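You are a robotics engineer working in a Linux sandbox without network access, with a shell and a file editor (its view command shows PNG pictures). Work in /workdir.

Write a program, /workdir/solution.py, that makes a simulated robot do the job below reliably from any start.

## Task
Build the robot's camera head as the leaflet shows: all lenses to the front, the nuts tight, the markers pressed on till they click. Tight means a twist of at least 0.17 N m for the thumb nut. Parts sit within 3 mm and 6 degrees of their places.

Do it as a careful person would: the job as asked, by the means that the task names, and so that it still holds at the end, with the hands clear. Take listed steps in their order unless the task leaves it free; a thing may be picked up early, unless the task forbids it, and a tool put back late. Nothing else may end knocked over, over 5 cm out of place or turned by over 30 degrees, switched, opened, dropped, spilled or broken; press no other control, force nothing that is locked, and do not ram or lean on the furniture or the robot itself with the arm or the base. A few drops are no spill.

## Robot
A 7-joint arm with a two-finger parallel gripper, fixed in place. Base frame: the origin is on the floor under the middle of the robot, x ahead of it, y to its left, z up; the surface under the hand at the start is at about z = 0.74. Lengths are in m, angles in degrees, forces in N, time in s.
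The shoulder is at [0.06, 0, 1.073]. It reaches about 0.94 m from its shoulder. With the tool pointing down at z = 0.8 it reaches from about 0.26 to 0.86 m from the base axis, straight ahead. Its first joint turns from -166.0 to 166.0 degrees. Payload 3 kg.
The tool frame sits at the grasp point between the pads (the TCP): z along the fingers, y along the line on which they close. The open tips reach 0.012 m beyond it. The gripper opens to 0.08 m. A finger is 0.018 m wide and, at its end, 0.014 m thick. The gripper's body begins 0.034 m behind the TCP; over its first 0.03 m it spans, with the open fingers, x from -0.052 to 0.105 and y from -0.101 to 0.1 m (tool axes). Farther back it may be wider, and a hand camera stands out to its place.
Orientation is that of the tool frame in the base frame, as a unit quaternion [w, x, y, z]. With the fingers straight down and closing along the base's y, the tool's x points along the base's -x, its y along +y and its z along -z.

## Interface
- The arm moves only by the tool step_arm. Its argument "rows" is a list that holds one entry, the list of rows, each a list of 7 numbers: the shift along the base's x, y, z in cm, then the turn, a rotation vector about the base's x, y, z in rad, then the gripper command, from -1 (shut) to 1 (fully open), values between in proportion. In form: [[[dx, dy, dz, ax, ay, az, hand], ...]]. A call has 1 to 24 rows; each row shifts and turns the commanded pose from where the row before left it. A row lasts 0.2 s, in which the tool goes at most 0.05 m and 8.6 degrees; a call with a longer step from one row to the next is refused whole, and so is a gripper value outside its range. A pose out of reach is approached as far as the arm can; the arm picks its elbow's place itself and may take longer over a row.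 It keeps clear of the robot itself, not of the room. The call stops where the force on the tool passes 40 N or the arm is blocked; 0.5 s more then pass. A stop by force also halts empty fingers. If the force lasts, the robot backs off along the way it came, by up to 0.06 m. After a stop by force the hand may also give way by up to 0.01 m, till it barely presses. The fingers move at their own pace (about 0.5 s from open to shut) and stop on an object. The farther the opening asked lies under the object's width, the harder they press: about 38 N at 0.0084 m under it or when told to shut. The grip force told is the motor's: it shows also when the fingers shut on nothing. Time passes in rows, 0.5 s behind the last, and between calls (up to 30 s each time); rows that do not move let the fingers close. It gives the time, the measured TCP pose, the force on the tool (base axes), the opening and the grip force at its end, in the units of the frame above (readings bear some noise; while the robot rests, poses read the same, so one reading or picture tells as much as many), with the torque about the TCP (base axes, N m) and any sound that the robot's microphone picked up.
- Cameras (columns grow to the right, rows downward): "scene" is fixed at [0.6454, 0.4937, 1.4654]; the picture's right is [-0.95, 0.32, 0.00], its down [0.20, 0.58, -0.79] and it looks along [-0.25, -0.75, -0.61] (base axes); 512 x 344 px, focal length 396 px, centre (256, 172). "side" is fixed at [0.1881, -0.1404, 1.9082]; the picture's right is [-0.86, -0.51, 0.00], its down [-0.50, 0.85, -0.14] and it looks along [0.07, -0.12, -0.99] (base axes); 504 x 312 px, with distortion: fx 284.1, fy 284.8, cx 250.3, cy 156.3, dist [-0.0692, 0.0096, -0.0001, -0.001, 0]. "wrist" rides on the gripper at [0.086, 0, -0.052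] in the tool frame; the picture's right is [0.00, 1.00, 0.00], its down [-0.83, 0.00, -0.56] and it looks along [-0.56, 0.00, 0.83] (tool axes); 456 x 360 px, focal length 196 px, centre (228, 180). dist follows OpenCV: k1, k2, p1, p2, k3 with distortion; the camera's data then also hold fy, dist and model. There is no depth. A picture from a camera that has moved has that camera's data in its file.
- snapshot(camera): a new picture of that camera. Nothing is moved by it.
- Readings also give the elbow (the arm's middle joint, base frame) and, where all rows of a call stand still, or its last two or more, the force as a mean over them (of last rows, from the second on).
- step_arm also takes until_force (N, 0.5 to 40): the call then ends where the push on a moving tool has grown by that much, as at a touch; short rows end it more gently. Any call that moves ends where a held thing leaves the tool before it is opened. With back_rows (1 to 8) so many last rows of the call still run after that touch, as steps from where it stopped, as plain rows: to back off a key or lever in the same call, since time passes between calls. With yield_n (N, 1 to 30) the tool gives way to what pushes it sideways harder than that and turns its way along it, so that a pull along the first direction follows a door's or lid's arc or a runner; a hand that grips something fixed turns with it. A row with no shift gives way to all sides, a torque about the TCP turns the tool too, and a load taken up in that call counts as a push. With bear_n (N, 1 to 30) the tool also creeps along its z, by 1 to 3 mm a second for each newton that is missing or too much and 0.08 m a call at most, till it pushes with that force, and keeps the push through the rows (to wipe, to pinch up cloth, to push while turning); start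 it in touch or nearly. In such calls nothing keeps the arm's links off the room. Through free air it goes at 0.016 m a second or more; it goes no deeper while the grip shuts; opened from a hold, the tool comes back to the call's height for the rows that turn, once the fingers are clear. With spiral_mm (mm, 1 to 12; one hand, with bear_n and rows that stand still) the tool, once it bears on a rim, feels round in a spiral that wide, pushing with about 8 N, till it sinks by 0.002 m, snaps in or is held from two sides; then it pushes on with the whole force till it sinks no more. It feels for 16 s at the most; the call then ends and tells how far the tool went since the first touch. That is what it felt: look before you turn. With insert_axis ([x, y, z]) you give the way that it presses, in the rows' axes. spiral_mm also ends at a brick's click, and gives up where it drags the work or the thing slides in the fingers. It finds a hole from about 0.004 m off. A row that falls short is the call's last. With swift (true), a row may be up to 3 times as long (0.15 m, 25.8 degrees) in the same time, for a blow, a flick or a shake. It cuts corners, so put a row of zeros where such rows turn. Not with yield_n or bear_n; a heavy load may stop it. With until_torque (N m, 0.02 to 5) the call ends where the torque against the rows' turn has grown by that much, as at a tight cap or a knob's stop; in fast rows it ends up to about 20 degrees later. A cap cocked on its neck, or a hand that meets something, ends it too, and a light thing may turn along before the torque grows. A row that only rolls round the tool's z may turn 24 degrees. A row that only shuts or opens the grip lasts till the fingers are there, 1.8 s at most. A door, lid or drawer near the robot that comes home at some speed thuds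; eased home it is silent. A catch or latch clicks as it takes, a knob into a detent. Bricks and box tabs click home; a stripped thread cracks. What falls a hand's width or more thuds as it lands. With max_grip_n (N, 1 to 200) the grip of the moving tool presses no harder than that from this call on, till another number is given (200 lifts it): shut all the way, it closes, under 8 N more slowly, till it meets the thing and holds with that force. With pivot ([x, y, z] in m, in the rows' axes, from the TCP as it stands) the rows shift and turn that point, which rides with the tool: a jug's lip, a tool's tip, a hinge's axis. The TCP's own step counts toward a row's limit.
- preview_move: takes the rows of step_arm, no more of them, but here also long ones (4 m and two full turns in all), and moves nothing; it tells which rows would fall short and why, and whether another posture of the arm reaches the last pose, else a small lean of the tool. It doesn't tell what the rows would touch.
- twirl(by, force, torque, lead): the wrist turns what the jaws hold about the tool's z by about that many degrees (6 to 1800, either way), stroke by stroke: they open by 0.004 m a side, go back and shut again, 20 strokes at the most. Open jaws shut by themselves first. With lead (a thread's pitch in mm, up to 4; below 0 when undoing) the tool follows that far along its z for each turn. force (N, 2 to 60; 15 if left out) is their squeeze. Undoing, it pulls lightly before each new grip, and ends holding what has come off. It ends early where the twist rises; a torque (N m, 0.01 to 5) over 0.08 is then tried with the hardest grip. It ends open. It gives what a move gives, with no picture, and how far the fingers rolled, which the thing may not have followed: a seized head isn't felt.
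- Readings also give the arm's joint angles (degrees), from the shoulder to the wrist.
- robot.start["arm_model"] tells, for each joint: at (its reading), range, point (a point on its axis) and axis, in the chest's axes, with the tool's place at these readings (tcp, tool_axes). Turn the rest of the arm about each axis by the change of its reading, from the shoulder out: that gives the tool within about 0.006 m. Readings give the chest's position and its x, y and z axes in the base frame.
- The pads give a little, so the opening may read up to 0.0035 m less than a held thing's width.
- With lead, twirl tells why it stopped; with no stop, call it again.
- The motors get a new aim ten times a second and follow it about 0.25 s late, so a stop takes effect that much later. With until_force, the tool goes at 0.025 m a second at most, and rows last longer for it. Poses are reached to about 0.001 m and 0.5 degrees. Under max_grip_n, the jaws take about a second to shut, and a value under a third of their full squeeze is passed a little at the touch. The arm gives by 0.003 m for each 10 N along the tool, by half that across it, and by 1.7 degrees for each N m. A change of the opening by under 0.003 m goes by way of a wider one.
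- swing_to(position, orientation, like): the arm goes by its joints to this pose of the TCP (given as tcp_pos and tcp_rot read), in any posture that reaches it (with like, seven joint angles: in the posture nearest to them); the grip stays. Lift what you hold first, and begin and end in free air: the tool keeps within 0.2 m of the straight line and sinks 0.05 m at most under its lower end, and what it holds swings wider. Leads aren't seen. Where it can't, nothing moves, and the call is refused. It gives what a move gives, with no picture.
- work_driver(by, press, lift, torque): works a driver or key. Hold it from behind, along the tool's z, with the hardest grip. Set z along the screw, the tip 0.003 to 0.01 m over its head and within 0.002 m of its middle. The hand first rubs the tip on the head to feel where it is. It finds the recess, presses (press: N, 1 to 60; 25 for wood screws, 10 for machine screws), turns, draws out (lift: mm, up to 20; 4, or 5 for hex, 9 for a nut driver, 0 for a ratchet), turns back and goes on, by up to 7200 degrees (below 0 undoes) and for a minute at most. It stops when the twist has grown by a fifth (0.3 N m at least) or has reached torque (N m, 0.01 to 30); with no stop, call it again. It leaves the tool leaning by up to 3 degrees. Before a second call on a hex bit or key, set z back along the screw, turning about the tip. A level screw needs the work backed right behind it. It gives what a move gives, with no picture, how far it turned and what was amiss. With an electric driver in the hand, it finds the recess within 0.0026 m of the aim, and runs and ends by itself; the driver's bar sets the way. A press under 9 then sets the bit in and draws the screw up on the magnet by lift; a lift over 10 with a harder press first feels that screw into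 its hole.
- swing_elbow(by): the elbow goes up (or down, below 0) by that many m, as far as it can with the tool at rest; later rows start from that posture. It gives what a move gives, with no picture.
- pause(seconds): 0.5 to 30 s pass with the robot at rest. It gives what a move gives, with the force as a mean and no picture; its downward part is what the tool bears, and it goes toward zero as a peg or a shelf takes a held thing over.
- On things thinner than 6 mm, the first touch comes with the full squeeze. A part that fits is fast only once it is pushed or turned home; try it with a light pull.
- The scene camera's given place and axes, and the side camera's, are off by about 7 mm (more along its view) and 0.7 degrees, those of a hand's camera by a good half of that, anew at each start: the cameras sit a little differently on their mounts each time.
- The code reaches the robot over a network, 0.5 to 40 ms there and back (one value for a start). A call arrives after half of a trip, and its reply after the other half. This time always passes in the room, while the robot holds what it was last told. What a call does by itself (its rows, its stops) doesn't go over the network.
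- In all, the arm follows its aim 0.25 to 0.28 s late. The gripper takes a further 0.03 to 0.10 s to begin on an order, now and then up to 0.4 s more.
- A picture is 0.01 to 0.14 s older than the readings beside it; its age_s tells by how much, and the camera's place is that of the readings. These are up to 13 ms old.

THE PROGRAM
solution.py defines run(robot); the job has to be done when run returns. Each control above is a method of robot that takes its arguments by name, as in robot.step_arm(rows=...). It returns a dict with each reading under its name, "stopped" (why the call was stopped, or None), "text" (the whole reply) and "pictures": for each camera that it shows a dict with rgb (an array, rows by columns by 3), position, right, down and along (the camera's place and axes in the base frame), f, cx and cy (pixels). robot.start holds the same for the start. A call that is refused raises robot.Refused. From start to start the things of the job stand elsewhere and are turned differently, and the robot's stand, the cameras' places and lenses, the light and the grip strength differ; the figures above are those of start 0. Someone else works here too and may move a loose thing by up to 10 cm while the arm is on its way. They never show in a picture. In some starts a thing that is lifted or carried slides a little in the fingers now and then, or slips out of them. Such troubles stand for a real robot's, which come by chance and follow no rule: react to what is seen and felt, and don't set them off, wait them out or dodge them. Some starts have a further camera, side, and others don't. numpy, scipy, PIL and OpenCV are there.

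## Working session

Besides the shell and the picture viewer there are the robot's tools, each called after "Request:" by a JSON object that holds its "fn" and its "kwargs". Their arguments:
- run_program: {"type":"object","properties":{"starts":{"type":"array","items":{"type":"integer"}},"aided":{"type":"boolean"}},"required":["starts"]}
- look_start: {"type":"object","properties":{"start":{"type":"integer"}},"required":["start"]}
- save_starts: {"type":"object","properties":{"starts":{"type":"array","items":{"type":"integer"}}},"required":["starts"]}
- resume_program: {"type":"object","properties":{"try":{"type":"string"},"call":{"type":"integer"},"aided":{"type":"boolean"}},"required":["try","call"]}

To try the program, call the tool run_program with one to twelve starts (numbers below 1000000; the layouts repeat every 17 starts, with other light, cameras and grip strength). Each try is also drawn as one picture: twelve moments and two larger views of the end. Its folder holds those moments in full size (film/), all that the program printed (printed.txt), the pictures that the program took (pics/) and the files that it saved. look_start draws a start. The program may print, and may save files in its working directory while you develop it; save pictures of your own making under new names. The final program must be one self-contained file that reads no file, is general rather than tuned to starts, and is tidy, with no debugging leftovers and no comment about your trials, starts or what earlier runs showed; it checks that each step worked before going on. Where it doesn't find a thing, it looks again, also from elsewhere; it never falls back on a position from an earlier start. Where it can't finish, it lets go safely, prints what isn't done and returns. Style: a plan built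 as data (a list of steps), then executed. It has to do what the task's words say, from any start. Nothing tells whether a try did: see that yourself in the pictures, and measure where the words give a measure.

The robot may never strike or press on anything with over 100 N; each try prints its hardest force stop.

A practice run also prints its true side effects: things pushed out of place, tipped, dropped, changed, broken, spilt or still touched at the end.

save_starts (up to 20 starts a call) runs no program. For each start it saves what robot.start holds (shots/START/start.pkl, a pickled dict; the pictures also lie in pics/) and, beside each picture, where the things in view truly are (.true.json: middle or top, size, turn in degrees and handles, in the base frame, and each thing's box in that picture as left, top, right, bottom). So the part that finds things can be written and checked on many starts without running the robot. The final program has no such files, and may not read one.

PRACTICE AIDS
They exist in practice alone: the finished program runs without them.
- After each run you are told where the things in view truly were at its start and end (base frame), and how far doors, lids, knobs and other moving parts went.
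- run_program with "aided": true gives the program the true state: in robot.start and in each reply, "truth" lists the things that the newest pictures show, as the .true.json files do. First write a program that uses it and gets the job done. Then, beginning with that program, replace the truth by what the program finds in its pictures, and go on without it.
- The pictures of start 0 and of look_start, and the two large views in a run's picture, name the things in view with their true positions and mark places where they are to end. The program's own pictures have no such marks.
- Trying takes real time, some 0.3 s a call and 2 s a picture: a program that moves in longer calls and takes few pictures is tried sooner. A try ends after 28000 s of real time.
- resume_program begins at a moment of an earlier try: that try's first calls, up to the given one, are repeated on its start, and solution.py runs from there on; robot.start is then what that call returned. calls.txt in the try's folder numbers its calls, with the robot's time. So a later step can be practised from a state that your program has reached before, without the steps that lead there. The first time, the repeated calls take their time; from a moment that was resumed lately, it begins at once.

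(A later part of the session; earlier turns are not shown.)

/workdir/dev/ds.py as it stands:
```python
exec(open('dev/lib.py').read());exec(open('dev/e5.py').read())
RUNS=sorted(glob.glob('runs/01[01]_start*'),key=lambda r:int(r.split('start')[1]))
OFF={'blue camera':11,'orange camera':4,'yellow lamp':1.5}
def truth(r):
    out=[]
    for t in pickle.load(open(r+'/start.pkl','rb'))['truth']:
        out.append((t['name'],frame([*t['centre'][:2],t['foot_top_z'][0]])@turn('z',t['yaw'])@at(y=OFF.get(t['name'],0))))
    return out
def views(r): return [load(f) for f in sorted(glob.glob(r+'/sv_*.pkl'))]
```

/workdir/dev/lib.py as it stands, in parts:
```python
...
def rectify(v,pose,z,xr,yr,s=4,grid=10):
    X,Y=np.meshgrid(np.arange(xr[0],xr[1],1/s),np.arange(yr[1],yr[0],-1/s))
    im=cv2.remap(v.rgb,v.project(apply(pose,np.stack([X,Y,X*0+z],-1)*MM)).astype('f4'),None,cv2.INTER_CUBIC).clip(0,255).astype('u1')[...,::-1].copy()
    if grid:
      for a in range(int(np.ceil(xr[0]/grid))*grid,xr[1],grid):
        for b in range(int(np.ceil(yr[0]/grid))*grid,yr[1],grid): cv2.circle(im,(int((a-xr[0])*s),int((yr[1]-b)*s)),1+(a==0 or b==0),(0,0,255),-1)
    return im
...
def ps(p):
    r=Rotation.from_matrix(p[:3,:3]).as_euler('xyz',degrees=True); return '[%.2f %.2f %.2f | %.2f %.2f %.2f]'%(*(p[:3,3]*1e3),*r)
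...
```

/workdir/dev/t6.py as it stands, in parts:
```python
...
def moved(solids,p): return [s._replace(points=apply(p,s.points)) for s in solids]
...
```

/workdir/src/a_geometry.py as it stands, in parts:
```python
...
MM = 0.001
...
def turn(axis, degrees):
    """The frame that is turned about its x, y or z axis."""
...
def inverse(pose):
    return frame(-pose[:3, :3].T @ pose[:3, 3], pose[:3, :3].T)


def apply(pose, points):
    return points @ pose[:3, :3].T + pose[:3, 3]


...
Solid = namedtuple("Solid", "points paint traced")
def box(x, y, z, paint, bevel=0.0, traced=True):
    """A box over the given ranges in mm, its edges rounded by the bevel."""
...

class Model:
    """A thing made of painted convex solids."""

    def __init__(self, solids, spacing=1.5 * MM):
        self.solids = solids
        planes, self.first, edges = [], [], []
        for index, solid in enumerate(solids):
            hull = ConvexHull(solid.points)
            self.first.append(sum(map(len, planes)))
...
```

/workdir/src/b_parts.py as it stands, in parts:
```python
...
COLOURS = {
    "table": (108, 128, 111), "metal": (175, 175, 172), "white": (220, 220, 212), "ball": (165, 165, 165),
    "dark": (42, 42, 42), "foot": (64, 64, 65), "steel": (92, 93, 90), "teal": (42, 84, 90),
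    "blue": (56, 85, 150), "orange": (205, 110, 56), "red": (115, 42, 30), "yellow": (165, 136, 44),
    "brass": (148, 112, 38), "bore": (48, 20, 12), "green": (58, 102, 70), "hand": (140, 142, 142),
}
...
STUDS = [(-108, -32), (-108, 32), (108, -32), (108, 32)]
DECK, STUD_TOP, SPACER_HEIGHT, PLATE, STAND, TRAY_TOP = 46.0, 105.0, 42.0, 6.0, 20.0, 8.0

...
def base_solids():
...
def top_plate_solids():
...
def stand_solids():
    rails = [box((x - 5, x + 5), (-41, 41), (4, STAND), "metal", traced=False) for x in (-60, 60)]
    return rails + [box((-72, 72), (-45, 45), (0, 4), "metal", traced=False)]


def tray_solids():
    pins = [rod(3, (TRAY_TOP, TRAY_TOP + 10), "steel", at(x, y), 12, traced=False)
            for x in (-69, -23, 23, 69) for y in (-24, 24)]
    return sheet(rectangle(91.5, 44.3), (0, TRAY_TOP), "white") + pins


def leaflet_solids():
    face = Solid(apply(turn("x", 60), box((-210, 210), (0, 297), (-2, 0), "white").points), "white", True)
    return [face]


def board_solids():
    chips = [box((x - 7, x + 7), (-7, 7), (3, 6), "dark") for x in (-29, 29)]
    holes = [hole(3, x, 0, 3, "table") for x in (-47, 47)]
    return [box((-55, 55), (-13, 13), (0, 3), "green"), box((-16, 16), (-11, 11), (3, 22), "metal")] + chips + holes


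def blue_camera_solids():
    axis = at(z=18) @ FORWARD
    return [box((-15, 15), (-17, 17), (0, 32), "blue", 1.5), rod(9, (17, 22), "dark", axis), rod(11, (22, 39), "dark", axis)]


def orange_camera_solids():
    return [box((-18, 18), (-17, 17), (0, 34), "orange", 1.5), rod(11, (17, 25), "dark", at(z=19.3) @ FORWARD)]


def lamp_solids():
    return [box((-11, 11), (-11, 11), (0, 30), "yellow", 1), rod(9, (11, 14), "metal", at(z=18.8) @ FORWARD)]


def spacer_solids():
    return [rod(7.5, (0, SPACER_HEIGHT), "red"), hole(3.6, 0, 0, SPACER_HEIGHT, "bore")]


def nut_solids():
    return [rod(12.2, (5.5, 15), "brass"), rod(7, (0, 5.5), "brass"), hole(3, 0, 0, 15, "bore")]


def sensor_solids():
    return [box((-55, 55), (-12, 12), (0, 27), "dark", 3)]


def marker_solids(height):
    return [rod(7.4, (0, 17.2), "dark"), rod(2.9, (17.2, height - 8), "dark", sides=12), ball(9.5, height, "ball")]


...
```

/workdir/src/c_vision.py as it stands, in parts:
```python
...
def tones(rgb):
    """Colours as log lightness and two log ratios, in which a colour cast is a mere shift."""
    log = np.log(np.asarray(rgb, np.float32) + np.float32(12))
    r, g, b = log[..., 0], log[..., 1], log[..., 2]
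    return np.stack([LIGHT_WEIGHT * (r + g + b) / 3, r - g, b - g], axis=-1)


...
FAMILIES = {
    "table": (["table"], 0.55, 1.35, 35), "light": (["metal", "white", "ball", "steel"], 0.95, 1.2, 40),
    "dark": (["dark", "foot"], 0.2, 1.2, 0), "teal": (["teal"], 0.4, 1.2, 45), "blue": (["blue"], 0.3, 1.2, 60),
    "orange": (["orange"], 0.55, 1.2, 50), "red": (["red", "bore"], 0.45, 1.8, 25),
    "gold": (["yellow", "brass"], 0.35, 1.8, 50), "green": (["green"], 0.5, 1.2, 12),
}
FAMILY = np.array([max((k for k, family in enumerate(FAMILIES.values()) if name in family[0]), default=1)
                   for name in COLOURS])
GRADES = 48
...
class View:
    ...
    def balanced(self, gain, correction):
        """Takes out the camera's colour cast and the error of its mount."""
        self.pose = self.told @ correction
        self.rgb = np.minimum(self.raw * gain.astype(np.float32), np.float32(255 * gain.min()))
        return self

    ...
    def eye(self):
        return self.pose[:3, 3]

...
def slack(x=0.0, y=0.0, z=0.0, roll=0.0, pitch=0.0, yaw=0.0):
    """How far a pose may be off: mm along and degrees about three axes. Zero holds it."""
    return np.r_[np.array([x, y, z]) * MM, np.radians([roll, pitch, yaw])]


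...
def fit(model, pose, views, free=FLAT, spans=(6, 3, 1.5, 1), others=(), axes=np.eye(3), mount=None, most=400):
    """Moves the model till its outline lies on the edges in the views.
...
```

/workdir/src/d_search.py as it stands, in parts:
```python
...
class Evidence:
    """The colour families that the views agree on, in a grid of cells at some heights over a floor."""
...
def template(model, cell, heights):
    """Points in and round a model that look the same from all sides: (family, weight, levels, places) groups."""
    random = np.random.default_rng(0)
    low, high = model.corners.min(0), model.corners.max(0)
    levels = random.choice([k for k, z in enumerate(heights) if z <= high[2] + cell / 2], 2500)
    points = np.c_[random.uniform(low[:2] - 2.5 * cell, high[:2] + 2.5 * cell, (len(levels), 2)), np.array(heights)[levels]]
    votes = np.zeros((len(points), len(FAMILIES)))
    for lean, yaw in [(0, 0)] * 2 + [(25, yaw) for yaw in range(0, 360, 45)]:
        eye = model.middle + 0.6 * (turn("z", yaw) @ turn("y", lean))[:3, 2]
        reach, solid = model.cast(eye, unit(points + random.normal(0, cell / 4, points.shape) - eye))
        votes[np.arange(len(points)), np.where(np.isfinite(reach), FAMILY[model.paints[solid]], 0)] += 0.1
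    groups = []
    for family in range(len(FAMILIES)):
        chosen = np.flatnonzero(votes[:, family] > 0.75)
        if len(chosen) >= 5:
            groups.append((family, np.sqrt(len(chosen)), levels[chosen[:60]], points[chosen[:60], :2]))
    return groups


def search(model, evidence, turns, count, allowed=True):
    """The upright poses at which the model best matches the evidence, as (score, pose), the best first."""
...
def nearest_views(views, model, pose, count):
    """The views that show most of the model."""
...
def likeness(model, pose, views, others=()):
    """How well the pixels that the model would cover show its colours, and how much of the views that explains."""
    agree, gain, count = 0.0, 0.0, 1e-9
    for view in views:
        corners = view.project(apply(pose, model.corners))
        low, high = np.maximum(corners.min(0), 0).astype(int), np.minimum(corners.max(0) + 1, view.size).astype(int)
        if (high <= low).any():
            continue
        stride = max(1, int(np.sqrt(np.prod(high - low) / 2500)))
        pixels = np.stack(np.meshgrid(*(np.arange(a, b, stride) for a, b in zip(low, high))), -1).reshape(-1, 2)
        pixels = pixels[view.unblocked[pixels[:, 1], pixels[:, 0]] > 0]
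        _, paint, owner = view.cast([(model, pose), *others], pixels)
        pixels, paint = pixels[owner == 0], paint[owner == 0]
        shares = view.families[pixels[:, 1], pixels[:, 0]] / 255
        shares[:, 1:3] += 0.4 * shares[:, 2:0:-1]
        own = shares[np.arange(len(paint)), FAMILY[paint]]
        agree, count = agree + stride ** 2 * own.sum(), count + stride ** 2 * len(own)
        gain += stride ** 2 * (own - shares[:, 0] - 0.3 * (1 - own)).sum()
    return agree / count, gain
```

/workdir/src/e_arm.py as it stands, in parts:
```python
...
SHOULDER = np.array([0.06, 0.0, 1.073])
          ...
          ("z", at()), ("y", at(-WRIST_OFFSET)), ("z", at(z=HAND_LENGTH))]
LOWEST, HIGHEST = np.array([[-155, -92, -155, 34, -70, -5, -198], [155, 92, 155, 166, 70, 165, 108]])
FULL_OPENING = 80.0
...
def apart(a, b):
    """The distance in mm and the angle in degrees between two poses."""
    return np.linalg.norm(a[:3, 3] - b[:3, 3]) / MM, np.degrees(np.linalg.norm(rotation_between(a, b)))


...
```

```bash
cd /workdir && sed -i 's/\[\[-155, -92, -155, 34, -70, -5, -198\], \[155, 92, 155, 166, 70, 165, 108\]\]/[[-155, -92, -155, 34, -60, -8, -198], [155, 92, 155, 171, 60, 165, 108]]/' src/e_arm.py && python - <<'EOF'
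s=open('src/b_parts.py').read()
s=s.replace('''    return [box((-55, 55), (-13, 13), (0, 3), "green"), box((-16, 16), (-11, 11), (3, 22), "metal")] + chips + holes
''','''    heat_sink = box((-16, 16), (-11, 11), (3, 22), "steel")
    return [box((-55, 55), (-13, 13), (0, 3), "green"), heat_sink] + chips + holes
''')
s=s.replace('''    face = Solid(apply(turn("x", 60), box((-210, 210), (0, 297), (-2, 0), "white").points), "white", True)
    return [face]
''','''    prop = [(x, y, z) for x in (-210, 210) for y, z in ((10, 0), (170, 0), (140, 235))]
    face = moved([box((-210, 210), (0, 297), (-2, 0), "white")], turn("x", 60))
    return face + [Solid(np.array(prop) * MM, "steel", False)]
''')
s+='''

# A grip closes along an axis through a middle; the grasp point stays one of the depths short of that middle.
Grip = namedtuple("Grip", "middle axis width depths cost")


class Kind:
    """A sort of thing: its shape, the turn after which it looks the same, and how it may be gripped."""

    def __init__(self, name, solids, period=360, grips=(), pitch=3.0):
        self.name, self.period, self.grips = name, period, grips
        self.model = Model(solids, pitch / 2 * MM)
        self.skin = skin(solids, pitch * MM)
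        self.round = period < 90
        self.turns = [turn("z", angle) for angle in range(0, 360, period)]


ROUND = 15
BASE = Kind("base", base_solids())
STAND = Kind("stand", stand_solids(), 180)
TRAY = Kind("tray", tray_solids(), 180)
LEAFLET = Kind("leaflet", leaflet_solids(), pitch=10.0)
BLUE_CAMERA = Kind("blue camera", blue_camera_solids(), grips=[
    Grip((0, -3, 16), "x", 30, (12, 8), 0), Grip((0, -11, 18), "y", 56, (7, 3), 4), Grip((0, -3, 16), "z", 32, (12, 8), 0)])
ORANGE_CAMERA = Kind("orange camera", orange_camera_solids(), grips=[
    Grip((0, 0, 17), "x", 36, (12, 8), 0), Grip((0, -4, 19), "y", 42, (7, 3), 4), Grip((0, 0, 17), "z", 34, (12, 8), 0)])
LAMP = Kind("lamp", lamp_solids(), grips=[
    Grip((0, 0, 17), "x", 22, (10, 7, 13), 0), Grip((0, -1.5, 19), "y", 25, (7, 4, 10), 1), Grip((0, 0, 15), "z", 30, (8, 5), 0)])
BOARD = Kind("circuit board", board_solids(), 180, [
    Grip((0, 0, 15), "x", 32, (9, 7), 0), Grip((0, 0, 15), "y", 22, (7, 9), 1)])
SPACER = Kind("spacer", spacer_solids(), ROUND, [Grip((0, 0, 33), "x", 15, (3,), 0), Grip((0, 0, 21), "x", 15, (6, 9), 2)])
TOP_PLATE = Kind("top plate", top_plate_solids(), grips=[
    Grip((x, 0, 3), "y", 54, (3,), abs(x) / 6) for x in (0, -20, 20, -40, 40)])
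NUT = Kind("thumb nut", nut_solids(), ROUND, [Grip((0, 0, 10), "x", 24, (8.5,), 0), Grip((0, 0, 7.5), "z", 15, (6,), 2)])
SHORT_MARKER, LONG_MARKER = (Kind(name, marker_solids(height), ROUND, [Grip((0, 0, height), "x", 19, (3, 6), 0)])
                             for name, height in (("short marker", 36.3), ("long marker", 62.4)))
SENSOR = Kind("depth sensor", sensor_solids(), 180, [
    Grip((x, 0, 13.5), "y", 24, (14, 11), abs(x) / 10) for x in (0, -2, 2, -20, 20, -40, 40)])
'''
s=s.replace("SPACER_HEIGHT, PLATE, STAND, TRAY_TOP","SPACER_HEIGHT, PLATE, RAILS, TRAY_TOP").replace("(4, STAND)","(4, RAILS)")
open('src/b_parts.py','w').write(s)
s=open('src/a_geometry.py').read()
s=s.replace('''class Model:''','''def moved(solids, pose):
    return [solid._replace(points=apply(pose, solid.points)) for solid in solids]


def skin(solids, pitch):
    """Points all over the solids, about a pitch apart."""
    patches = []
    for solid in solids:
        for a, b, c in solid.points[ConvexHull(solid.points).simplices]:
            n = int(np.ceil(np.linalg.norm([a - b, b - c, c - a], axis=1).max() / pitch))
            i, j = np.triu_indices(n + 1)
            patches.append(a + np.outer(j, b - a) / n + np.outer(i, c - b) / n)
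    points = np.vstack([solid.points for solid in solids] + patches)
    return points[np.unique((points / pitch).round(), axis=0, return_index=True)[1]]


class Model:''')
open('src/a_geometry.py','w').write(s)
s=open('src/c_vision.py').read()
s=s.replace('''"light": (["metal", "white", "ball", "steel"], 0.95, 1.2, 40)''','''"light": (["metal", "white", "ball"], 0.53, 1.2, 40)''')
s=s.replace('''FAMILY = np.array([max((k for k, family in enumerate(FAMILIES.values()) if name in family[0]), default=1)
''','''FAMILY = np.array([max((k for k, family in enumerate(FAMILIES.values()) if name in family[0]), default=-1)
''')
open('src/c_vision.py','w').write(s)
s=open('src/d_search.py').read()
s=s.replace("votes = np.zeros((len(points), len(FAMILIES)))","votes = np.zeros((len(points), len(FAMILIES) + 1))")
s=s.replace("        pixels, paint = pixels[owner == 0], paint[owner == 0]\n","        own = (owner == 0) & (FAMILY[paint] >= 0)\n        pixels, paint = pixels[own], paint[own]\n")
open('src/d_search.py','w').write(s)
EOF
cat > dev/t8.py <<'EOF'
exec(open('dev/ds.py').read())
def prep(r):
    V=views(r)
    c=np.vstack([v.raw[:220:4,::4].reshape(-1,3) for v in V]); t=tones(c); g=-t[:,1]-t[:,2]; med=np.median(c[g>np.percentile(g,60)],0)
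    for v in V: v.balanced(np.array(COLOURS['table'])/med,np.eye(4))
    return V
if __name__=='__main__':
  ims=[]
  for r in RUNS[:17]:
    V=prep(r); t0=time.time(); m=LEAFLET.model
    E=Evidence(V,SHOULDER,1.05,.74,8*MM,np.arange(6)*20*MM); F=search(m,E,list(range(0,360,4)),4); out=[]
    for s,p in F:
        W=nearest_views(V,m,p,4); f=fit(m,p,W,slack(50,50,yaw=10),spans=(12,6,3,1.5),most=120); out.append((f.support,s,f.pose))
    sup,s,p=max(out,key=lambda o:o[0]); b=truth(r)[0][1]
    print(r[-7:],'%.1f'%(time.time()-t0),[(round(float(a),2),round(float(b),2)) for a,b,_ in out],ps(p),np.round(apply(inverse(p),b[:3,3])*1e3))
    W=nearest_views(V,m,p,4)
    ims.append(np.mean([rectify(v,p@turn('x',60),0,(-215,215),(-5,302),.85,0) for v in W[:1]],0).astype('u1'))
  ims+= [ims[0]*0]*3
  cv2.imwrite('v/a.png',np.vstack([np.hstack(ims[i:i+5]) for i in range(0,20,5)]))
EOF
time python dev/t8.py
```

```text
_start0 0.6 [(0.08, 0.65), (0.81, 0.65), (0.11, 0.64), (0.14, 0.63)] [582.29 -401.77 740.00 | 0.00 0.00 -131.81] [  37. -198.    0.]
_start1 0.7 [(0.54, 0.6), (0.04, 0.57), (0.18, 0.56), (0.46, 0.55)] [748.39 -25.54 740.00 | 0.00 0.00 -98.92] [  -2. -217.    0.]
_start2 0.6 [(0.11, 0.6), (0.09, 0.59), (0.09, 0.58), (0.17, 0.56)] [498.88 852.67 740.00 | 0.00 0.00 -125.03] [291. 135.   0.]
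_start3 0.6 [(0.67, 0.58), (0.09, 0.56), (0.45, 0.53), (0.11, 0.52)] [658.12 494.37 740.00 | 0.00 0.00 -41.82] [ -53. -206.    0.]
_start4 0.7 [(0.15, 0.63), (0.21, 0.62), (0.18, 0.61), (0.07, 0.59)] [689.89 -19.49 740.00 | 0.00 0.00 -74.84] [ -87. -187.    0.]
_start5 0.6 [(0.12, 0.57), (0.16, 0.55), (0.1, 0.54), (0.13, 0.53)] [654.99 458.73 740.00 | 0.00 0.00 -38.09] [ -41. -133.    0.]
_start6 0.5 [(0.1, 0.52), (0.17, 0.51), (0.38, 0.51), (0.12, 0.5)] [779.21 -157.68 740.00 | 0.00 0.00 135.35] [ 524. -277.    0.]
_start7 0.6 [(0.15, 0.59), (0.09, 0.58), (0.07, 0.58), (0.08, 0.56)] [661.03 380.29 740.00 | 0.00 0.00 -36.42] [-139.  -81.    0.]
_start8 0.7 [(0.15, 0.68), (0.14, 0.68), (0.13, 0.66), (0.16, 0.59)] [536.93 500.94 740.00 | 0.00 0.00 -55.31] [  13. -133.    0.]
_start9 0.6 [(0.61, 0.58), (0.26, 0.58), (0.09, 0.57), (0.1, 0.56)] [64.45 703.83 740.00 | 0.00 0.00 1.61] [  22. -157.    0.]
start10 0.6 [(0.55, 0.6), (0.1, 0.58), (0.02, 0.58), (0.21, 0.56)] [458.08 537.06 740.00 | 0.00 0.00 -45.52] [ -16. -183.    0.]
start11 0.8 [(0.12, 0.69), (0.11, 0.69), (0.09, 0.68), (0.16, 0.67)] [597.05 386.50 740.00 | 0.00 0.00 143.76] [191.  68.   0.]
start12 0.7 [(0.14, 0.64), (0.12, 0.64), (0.18, 0.62), (0.13, 0.58)] [626.90 350.77 740.00 | 0.00 0.00 138.45] [230.  78.   0.]
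start13 0.7 [(0.08, 0.58), (0.12, 0.55), (0.71, 0.55), (0.11, 0.53)] [621.80 509.89 740.00 | 0.00 0.00 -39.27] [-142. -221.    0.]
start14 0.7 [(0.12, 0.66), (0.13, 0.63), (0.13, 0.61), (0.23, 0.57)] [732.29 282.64 740.00 | 0.00 0.00 121.70] [249.  92.   0.]
start15 0.8 [(0.09, 0.64), (0.68, 0.63), (0.11, 0.63), (0.09, 0.63)] [698.64 20.56 740.00 | 0.00 0.00 -79.50] [  68. -195.    0.]
start16 0.8 [(0.84, 0.62), (0.16, 0.62), (0.11, 0.61), (0.13, 0.59)] [742.99 36.59 740.00 | 0.00 0.00 -99.86] [  32. -157.    0.]
real	0m13.149s
user	0m13.103s
sys	0m0.155s
```

View /workdir/v/a.png

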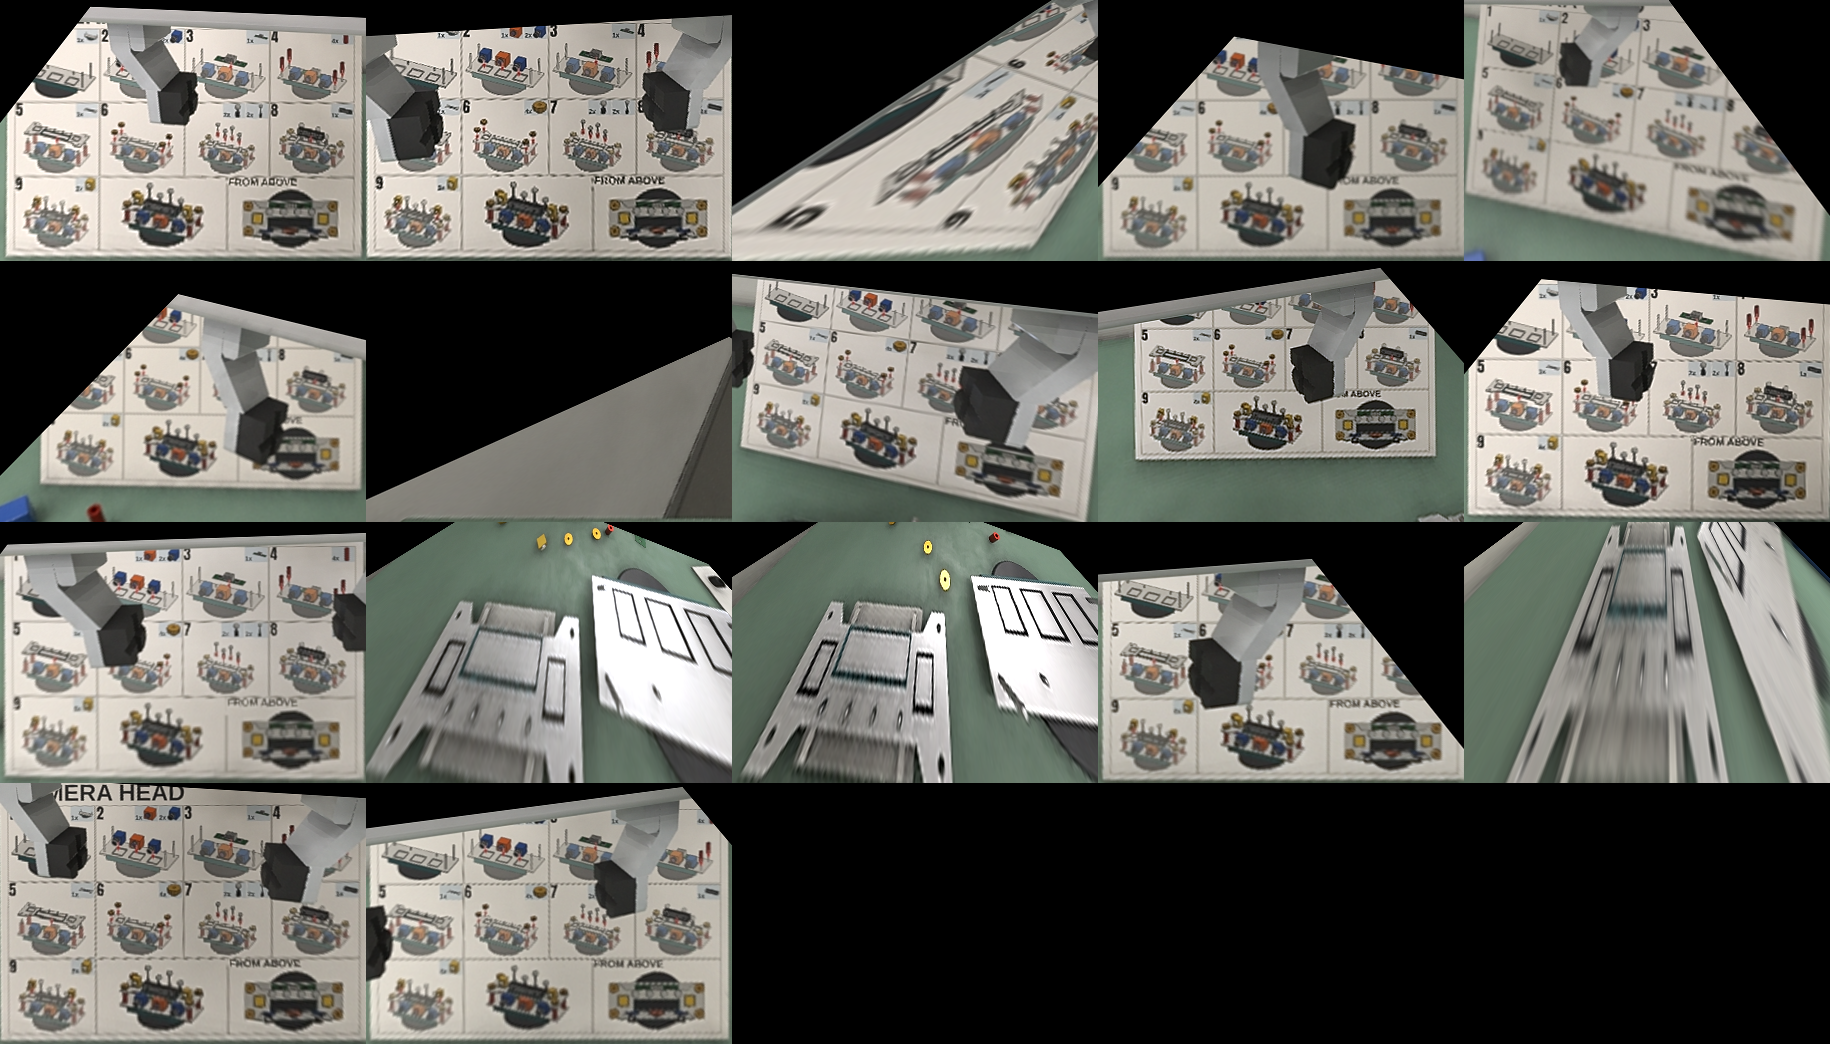

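```bash
cd /workdir && ls -la . src dev | head -100 && cat src/a_geometry.py
```

```text
.:
total 72
drwxr-xr-x  9 agent agent  4096 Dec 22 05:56 .
drwxr-xr-x 22 root  root   4096 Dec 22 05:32 ..
drwxr-xr-x  2 agent agent  4096 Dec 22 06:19 dev
drwxr-xr-x  2 agent agent  4096 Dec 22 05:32 pics
drwxr-xr-x 29 agent agent  4096 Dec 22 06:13 runs
drwxr-xr-x 39 agent agent  4096 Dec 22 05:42 shots
-rw-r--r--  1 agent agent 28772 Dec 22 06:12 solution.py
drwxr-xr-x  2 agent agent  4096 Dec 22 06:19 src
drwxr-xr-x  3 agent agent  4096 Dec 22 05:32 start0
drwxr-xr-x  2 agent agent  4096 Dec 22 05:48 v

dev:
total 10840
drwxr-xr-x 2 agent agent     4096 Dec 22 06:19 .
drwxr-xr-x 9 agent agent     4096 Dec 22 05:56 ..
-rw-r--r-- 1 agent agent      256 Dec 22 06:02 C005.npy
-rw-r--r-- 1 agent agent      256 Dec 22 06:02 P005.npy
-rw-r--r-- 1 agent agent     1155 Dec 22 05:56 cal1.py
-rw-r--r-- 1 agent agent     1199 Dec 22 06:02 cal2.py
-rw-r--r-- 1 agent agent 10973271 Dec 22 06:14 colours.pkl
-rw-r--r-- 1 agent agent      280 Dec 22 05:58 dbg.py
-rw-r--r-- 1 agent agent      503 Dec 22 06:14 ds.py
-rw-r--r-- 1 agent agent      756 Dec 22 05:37 e1.py
-rw-r--r-- 1 agent agent     1945 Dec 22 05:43 e2.py
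-rw-r--r-- 1 agent agent     1902 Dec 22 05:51 e3.py
-rw-r--r-- 1 agent agent     1768 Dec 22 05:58 e4.py
-rw-r--r-- 1 agent agent     2619 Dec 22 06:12 e5.py
-rw-r--r-- 1 agent agent      541 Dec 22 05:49 kin.py
-rw-r--r-- 1 agent agent      412 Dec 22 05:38 leaf.py
-rw-r--r-- 1 agent agent     3985 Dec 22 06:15 lib.py
-rw-r--r-- 1 agent agent     1141 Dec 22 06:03 m1.py
-rw-r--r-- 1 agent agent     2936 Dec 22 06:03 m2.py
-rw-r--r-- 1 agent agent      763 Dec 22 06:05 m3.py
-rw-r--r-- 1 agent agent      514 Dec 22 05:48 show.py
-rw-r--r-- 1 agent agent     1166 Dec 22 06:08 t1.py
-rw-r--r-- 1 agent agent      638 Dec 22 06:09 t2.py
-rw-r--r-- 1 agent agent      531 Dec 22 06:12 t3.py
-rw-r--r-- 1 agent agent     2255 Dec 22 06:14 t4.py
-rw-r--r-- 1 agent agent      830 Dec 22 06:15 t5.py
-rw-r--r-- 1 agent agent     2064 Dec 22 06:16 t6.py
-rw-r--r-- 1 agent agent      778 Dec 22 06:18 t7.py
-rw-r--r-- 1 agent agent     1078 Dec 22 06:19 t8.py
-rw-r--r-- 1 agent agent      701 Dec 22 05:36 tools.py
-rw-r--r-- 1 agent agent     2759 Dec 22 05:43 xlib.py

src:
total 52
drwxr-xr-x 2 agent agent  4096 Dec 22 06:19 .
drwxr-xr-x 9 agent agent  4096 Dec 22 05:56 ..
-rw-r--r-- 1 agent agent  7095 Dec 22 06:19 a_geometry.py
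-rw-r--r-- 1 agent agent  7345 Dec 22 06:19 b_parts.py
-rw-r--r-- 1 agent agent 11435 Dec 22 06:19 c_vision.py
-rw-r--r-- 1 agent agent  6000 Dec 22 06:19 d_search.py
-rw-r--r-- 1 agent agent  7371 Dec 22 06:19 e_arm.py
import functools
import itertools
from collections import namedtuple

import cv2
import numpy as np
from scipy.spatial import ConvexHull, cKDTree
from scipy.spatial.transform import Rotation

MM = 0.001
UP = np.array([0.0, 0.0, 1.0])


# ---------------------------------------------------------------- frames

def frame(position=(0, 0, 0), rotation=np.eye(3)):
    pose = np.eye(4)
    pose[:3, :3], pose[:3, 3] = rotation, position
    return pose


def turn(axis, degrees):
    """The frame that is turned about its x, y or z axis."""
    c, s = np.cos(np.radians(degrees)), np.sin(np.radians(degrees))
    i, j = {"x": (1, 2), "y": (2, 0), "z": (0, 1)}[axis]
    pose = np.eye(4)
    pose[i, i], pose[i, j], pose[j, i], pose[j, j] = c, -s, s, c
    return pose


def at(x=0.0, y=0.0, z=0.0):
    """The frame that is shifted by so many mm."""
    return frame(np.array([x, y, z]) * MM)


def twist(six):
    """The frame that is shifted by the first three numbers and turned by the last three."""
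    return frame(six[:3], cv2.Rodrigues(np.array(six[3:], float))[0])


def inverse(pose):
    return frame(-pose[:3, :3].T @ pose[:3, 3], pose[:3, :3].T)


def apply(pose, points):
    return points @ pose[:3, :3].T + pose[:3, 3]


def shifted(pose, by):
    return frame(pose[:3, 3] + by, pose[:3, :3])


def rotation_between(a, b):
    """The rotation vector, in base axes, that turns frame a into frame b."""
    return Rotation.from_matrix(b[:3, :3] @ a[:3, :3].T).as_rotvec()


def unit(v):
    return v / np.maximum(np.linalg.norm(v, axis=-1, keepdims=True), 1e-12)


def angle_between(a, b):
    return np.degrees(np.arccos(np.clip(unit(a) @ unit(b), -1, 1)))


def heading(pose):
    return np.degrees(np.arctan2(pose[1, 0], pose[0, 0]))


def wrap(degrees):
    return (degrees + 180) % 360 - 180


# ---------------------------------------------------------------- shapes

Solid = namedtuple("Solid", "points paint traced")


def box(x, y, z, paint, bevel=0.0, traced=True):
    """A box over the given ranges in mm, its edges rounded by the bevel."""
    low, high = np.array([x, y, z], float).T
    signs = np.array(list(itertools.product((-1, 1), repeat=3)))
    core = (low + high) / 2 + signs * ((high - low) / 2 - bevel)
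    outward = unit(np.array(list(itertools.product((0, 1), repeat=3))[1:], float))
    points = core[:, None] + bevel * signs[:, None] * outward
    return Solid(np.unique(points.reshape(-1, 3), axis=0) * MM, paint, traced)


def lathe(profile, paint, where=np.eye(4), sides=20, traced=True):
    """A solid of revolution from (radius, height) pairs in mm."""
    a = np.arange(sides) * 2 * np.pi / sides
    mean = 2 / (1 + np.cos(np.pi / sides))
    points = [(mean * r * np.cos(t), mean * r * np.sin(t), z) for r, z in profile for t in a]
    return Solid(apply(where, np.array(points) * MM), paint, traced)


def rod(radius, z, paint, where=np.eye(4), sides=20, traced=True):
    return lathe([(radius, z[0]), (radius, z[1])], paint, where, sides, traced)


def ball(radius, z, paint, where=np.eye(4)):
    a = np.radians(np.arange(-81, 82, 18))
    return lathe(list(zip(1.006 * radius * np.cos(a), z + 1.006 * radius * np.sin(a))), paint, where)


def prism(outline, z, paint, traced=True):
    return Solid(np.array([(x, y, h) for x, y in outline for h in z]) * MM, paint, traced)


def moved(solids, pose):
    return [solid._replace(points=apply(pose, solid.points)) for solid in solids]


def skin(solids, pitch):
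    """Points all over the solids, about a pitch apart."""
    patches = []
    for solid in solids:
        for a, b, c in solid.points[ConvexHull(solid.points).simplices]:
            n = int(np.ceil(np.linalg.norm([a - b, b - c, c - a], axis=1).max() / pitch))
            i, j = np.triu_indices(n + 1)
            patches.append(a + np.outer(j, b - a) / n + np.outer(i, c - b) / n)
    points = np.vstack([solid.points for solid in solids] + patches)
    return points[np.unique((points / pitch).round(), axis=0, return_index=True)[1]]


class Model:
    """A thing made of painted convex solids."""

    def __init__(self, solids, spacing=1.5 * MM):
        self.solids = solids
        planes, self.first, edges = [], [], []
        for index, solid in enumerate(solids):
            hull = ConvexHull(solid.points)
            self.first.append(sum(map(len, planes)))
            planes.append(np.unique(hull.equations.round(7) + 0.0, axis=0))
            if solid.traced:
                edges += self._edges(hull, index, spacing)
        self.planes = np.vstack(planes)
        self.paints = np.array([PAINT[s.paint] for s in solids])
        self.corners = np.vstack([s.points for s in solids])
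        self.middle = (self.corners.min(0) + self.corners.max(0)) / 2
        self.radius = np.linalg.norm(self.corners - self.middle, axis=1).max()
        self.edges = np.array(edges).reshape(-1, 14)

    @staticmethod
    def _edges(hull, index, spacing):
        """Rows of point, direction, the normals of both faces, length and solid."""
        rows = []
        for face, (corners, neighbours) in enumerate(zip(hull.simplices, hull.neighbors)):
            for k, other in enumerate(neighbours):
                n, m = hull.equations[face, :3], hull.equations[other, :3]
                if other > face and n @ m < 0.99999:
                    a, b = hull.points[np.delete(corners, k)]
                    length = np.linalg.norm(b - a)
                    count = max(1, round(length / spacing))
                    rows += [(*(a + (b - a) * (i + 0.5) / count), *((b - a) / length), *n, *m,
                              length / count, index) for i in range(count)]
        return rows

    def cast(self, origin, rays):
        """How far each ray runs till it meets the model, and the solid that it meets."""
        reach, which = np.full(len(rays), np.inf), np.zeros(len(rays), int)
        offset = self.middle - origin
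        near = np.flatnonzero(offset @ offset - (rays @ offset) ** 2 < self.radius ** 2)
        if len(near):
            slope = (self.planes[:, :3] @ rays[near].T).astype(np.float32)
            slope[slope == 0] = 1e-12
            run = (-(self.planes[:, :3] @ origin + self.planes[:, 3])).astype(np.float32)[:, None] / slope
            enter = np.maximum.reduceat(np.where(slope < 0, run, -np.inf), self.first)
            leave = np.minimum.reduceat(np.where(slope > 0, run, np.inf), self.first)
            enter[(enter > leave) | (enter < 0)] = np.inf
            reach[near], which[near] = enter.min(0), enter.argmin(0)
        return reach, which

    def outline(self, eye):
        """The edge samples that bound a solid as seen from the eye, with the way out of it."""
        sight = eye - self.edges[:, :3]
        a, b = (sight * self.edges[:, 6:9]).sum(1), (sight * self.edges[:, 9:12]).sum(1)
        rows = self.edges[a * b < 0]
        outward = unit(np.cross(rows[:, 3:6], eye - rows[:, :3]))
        outward *= np.sign((outward * (rows[:, 6:9] + rows[:, 9:12])).sum(1))[:, None]
        return rows[:, :3], rows[:, 3:6], outward, rows[:, 12], rows[:, 13].astype(int)
```

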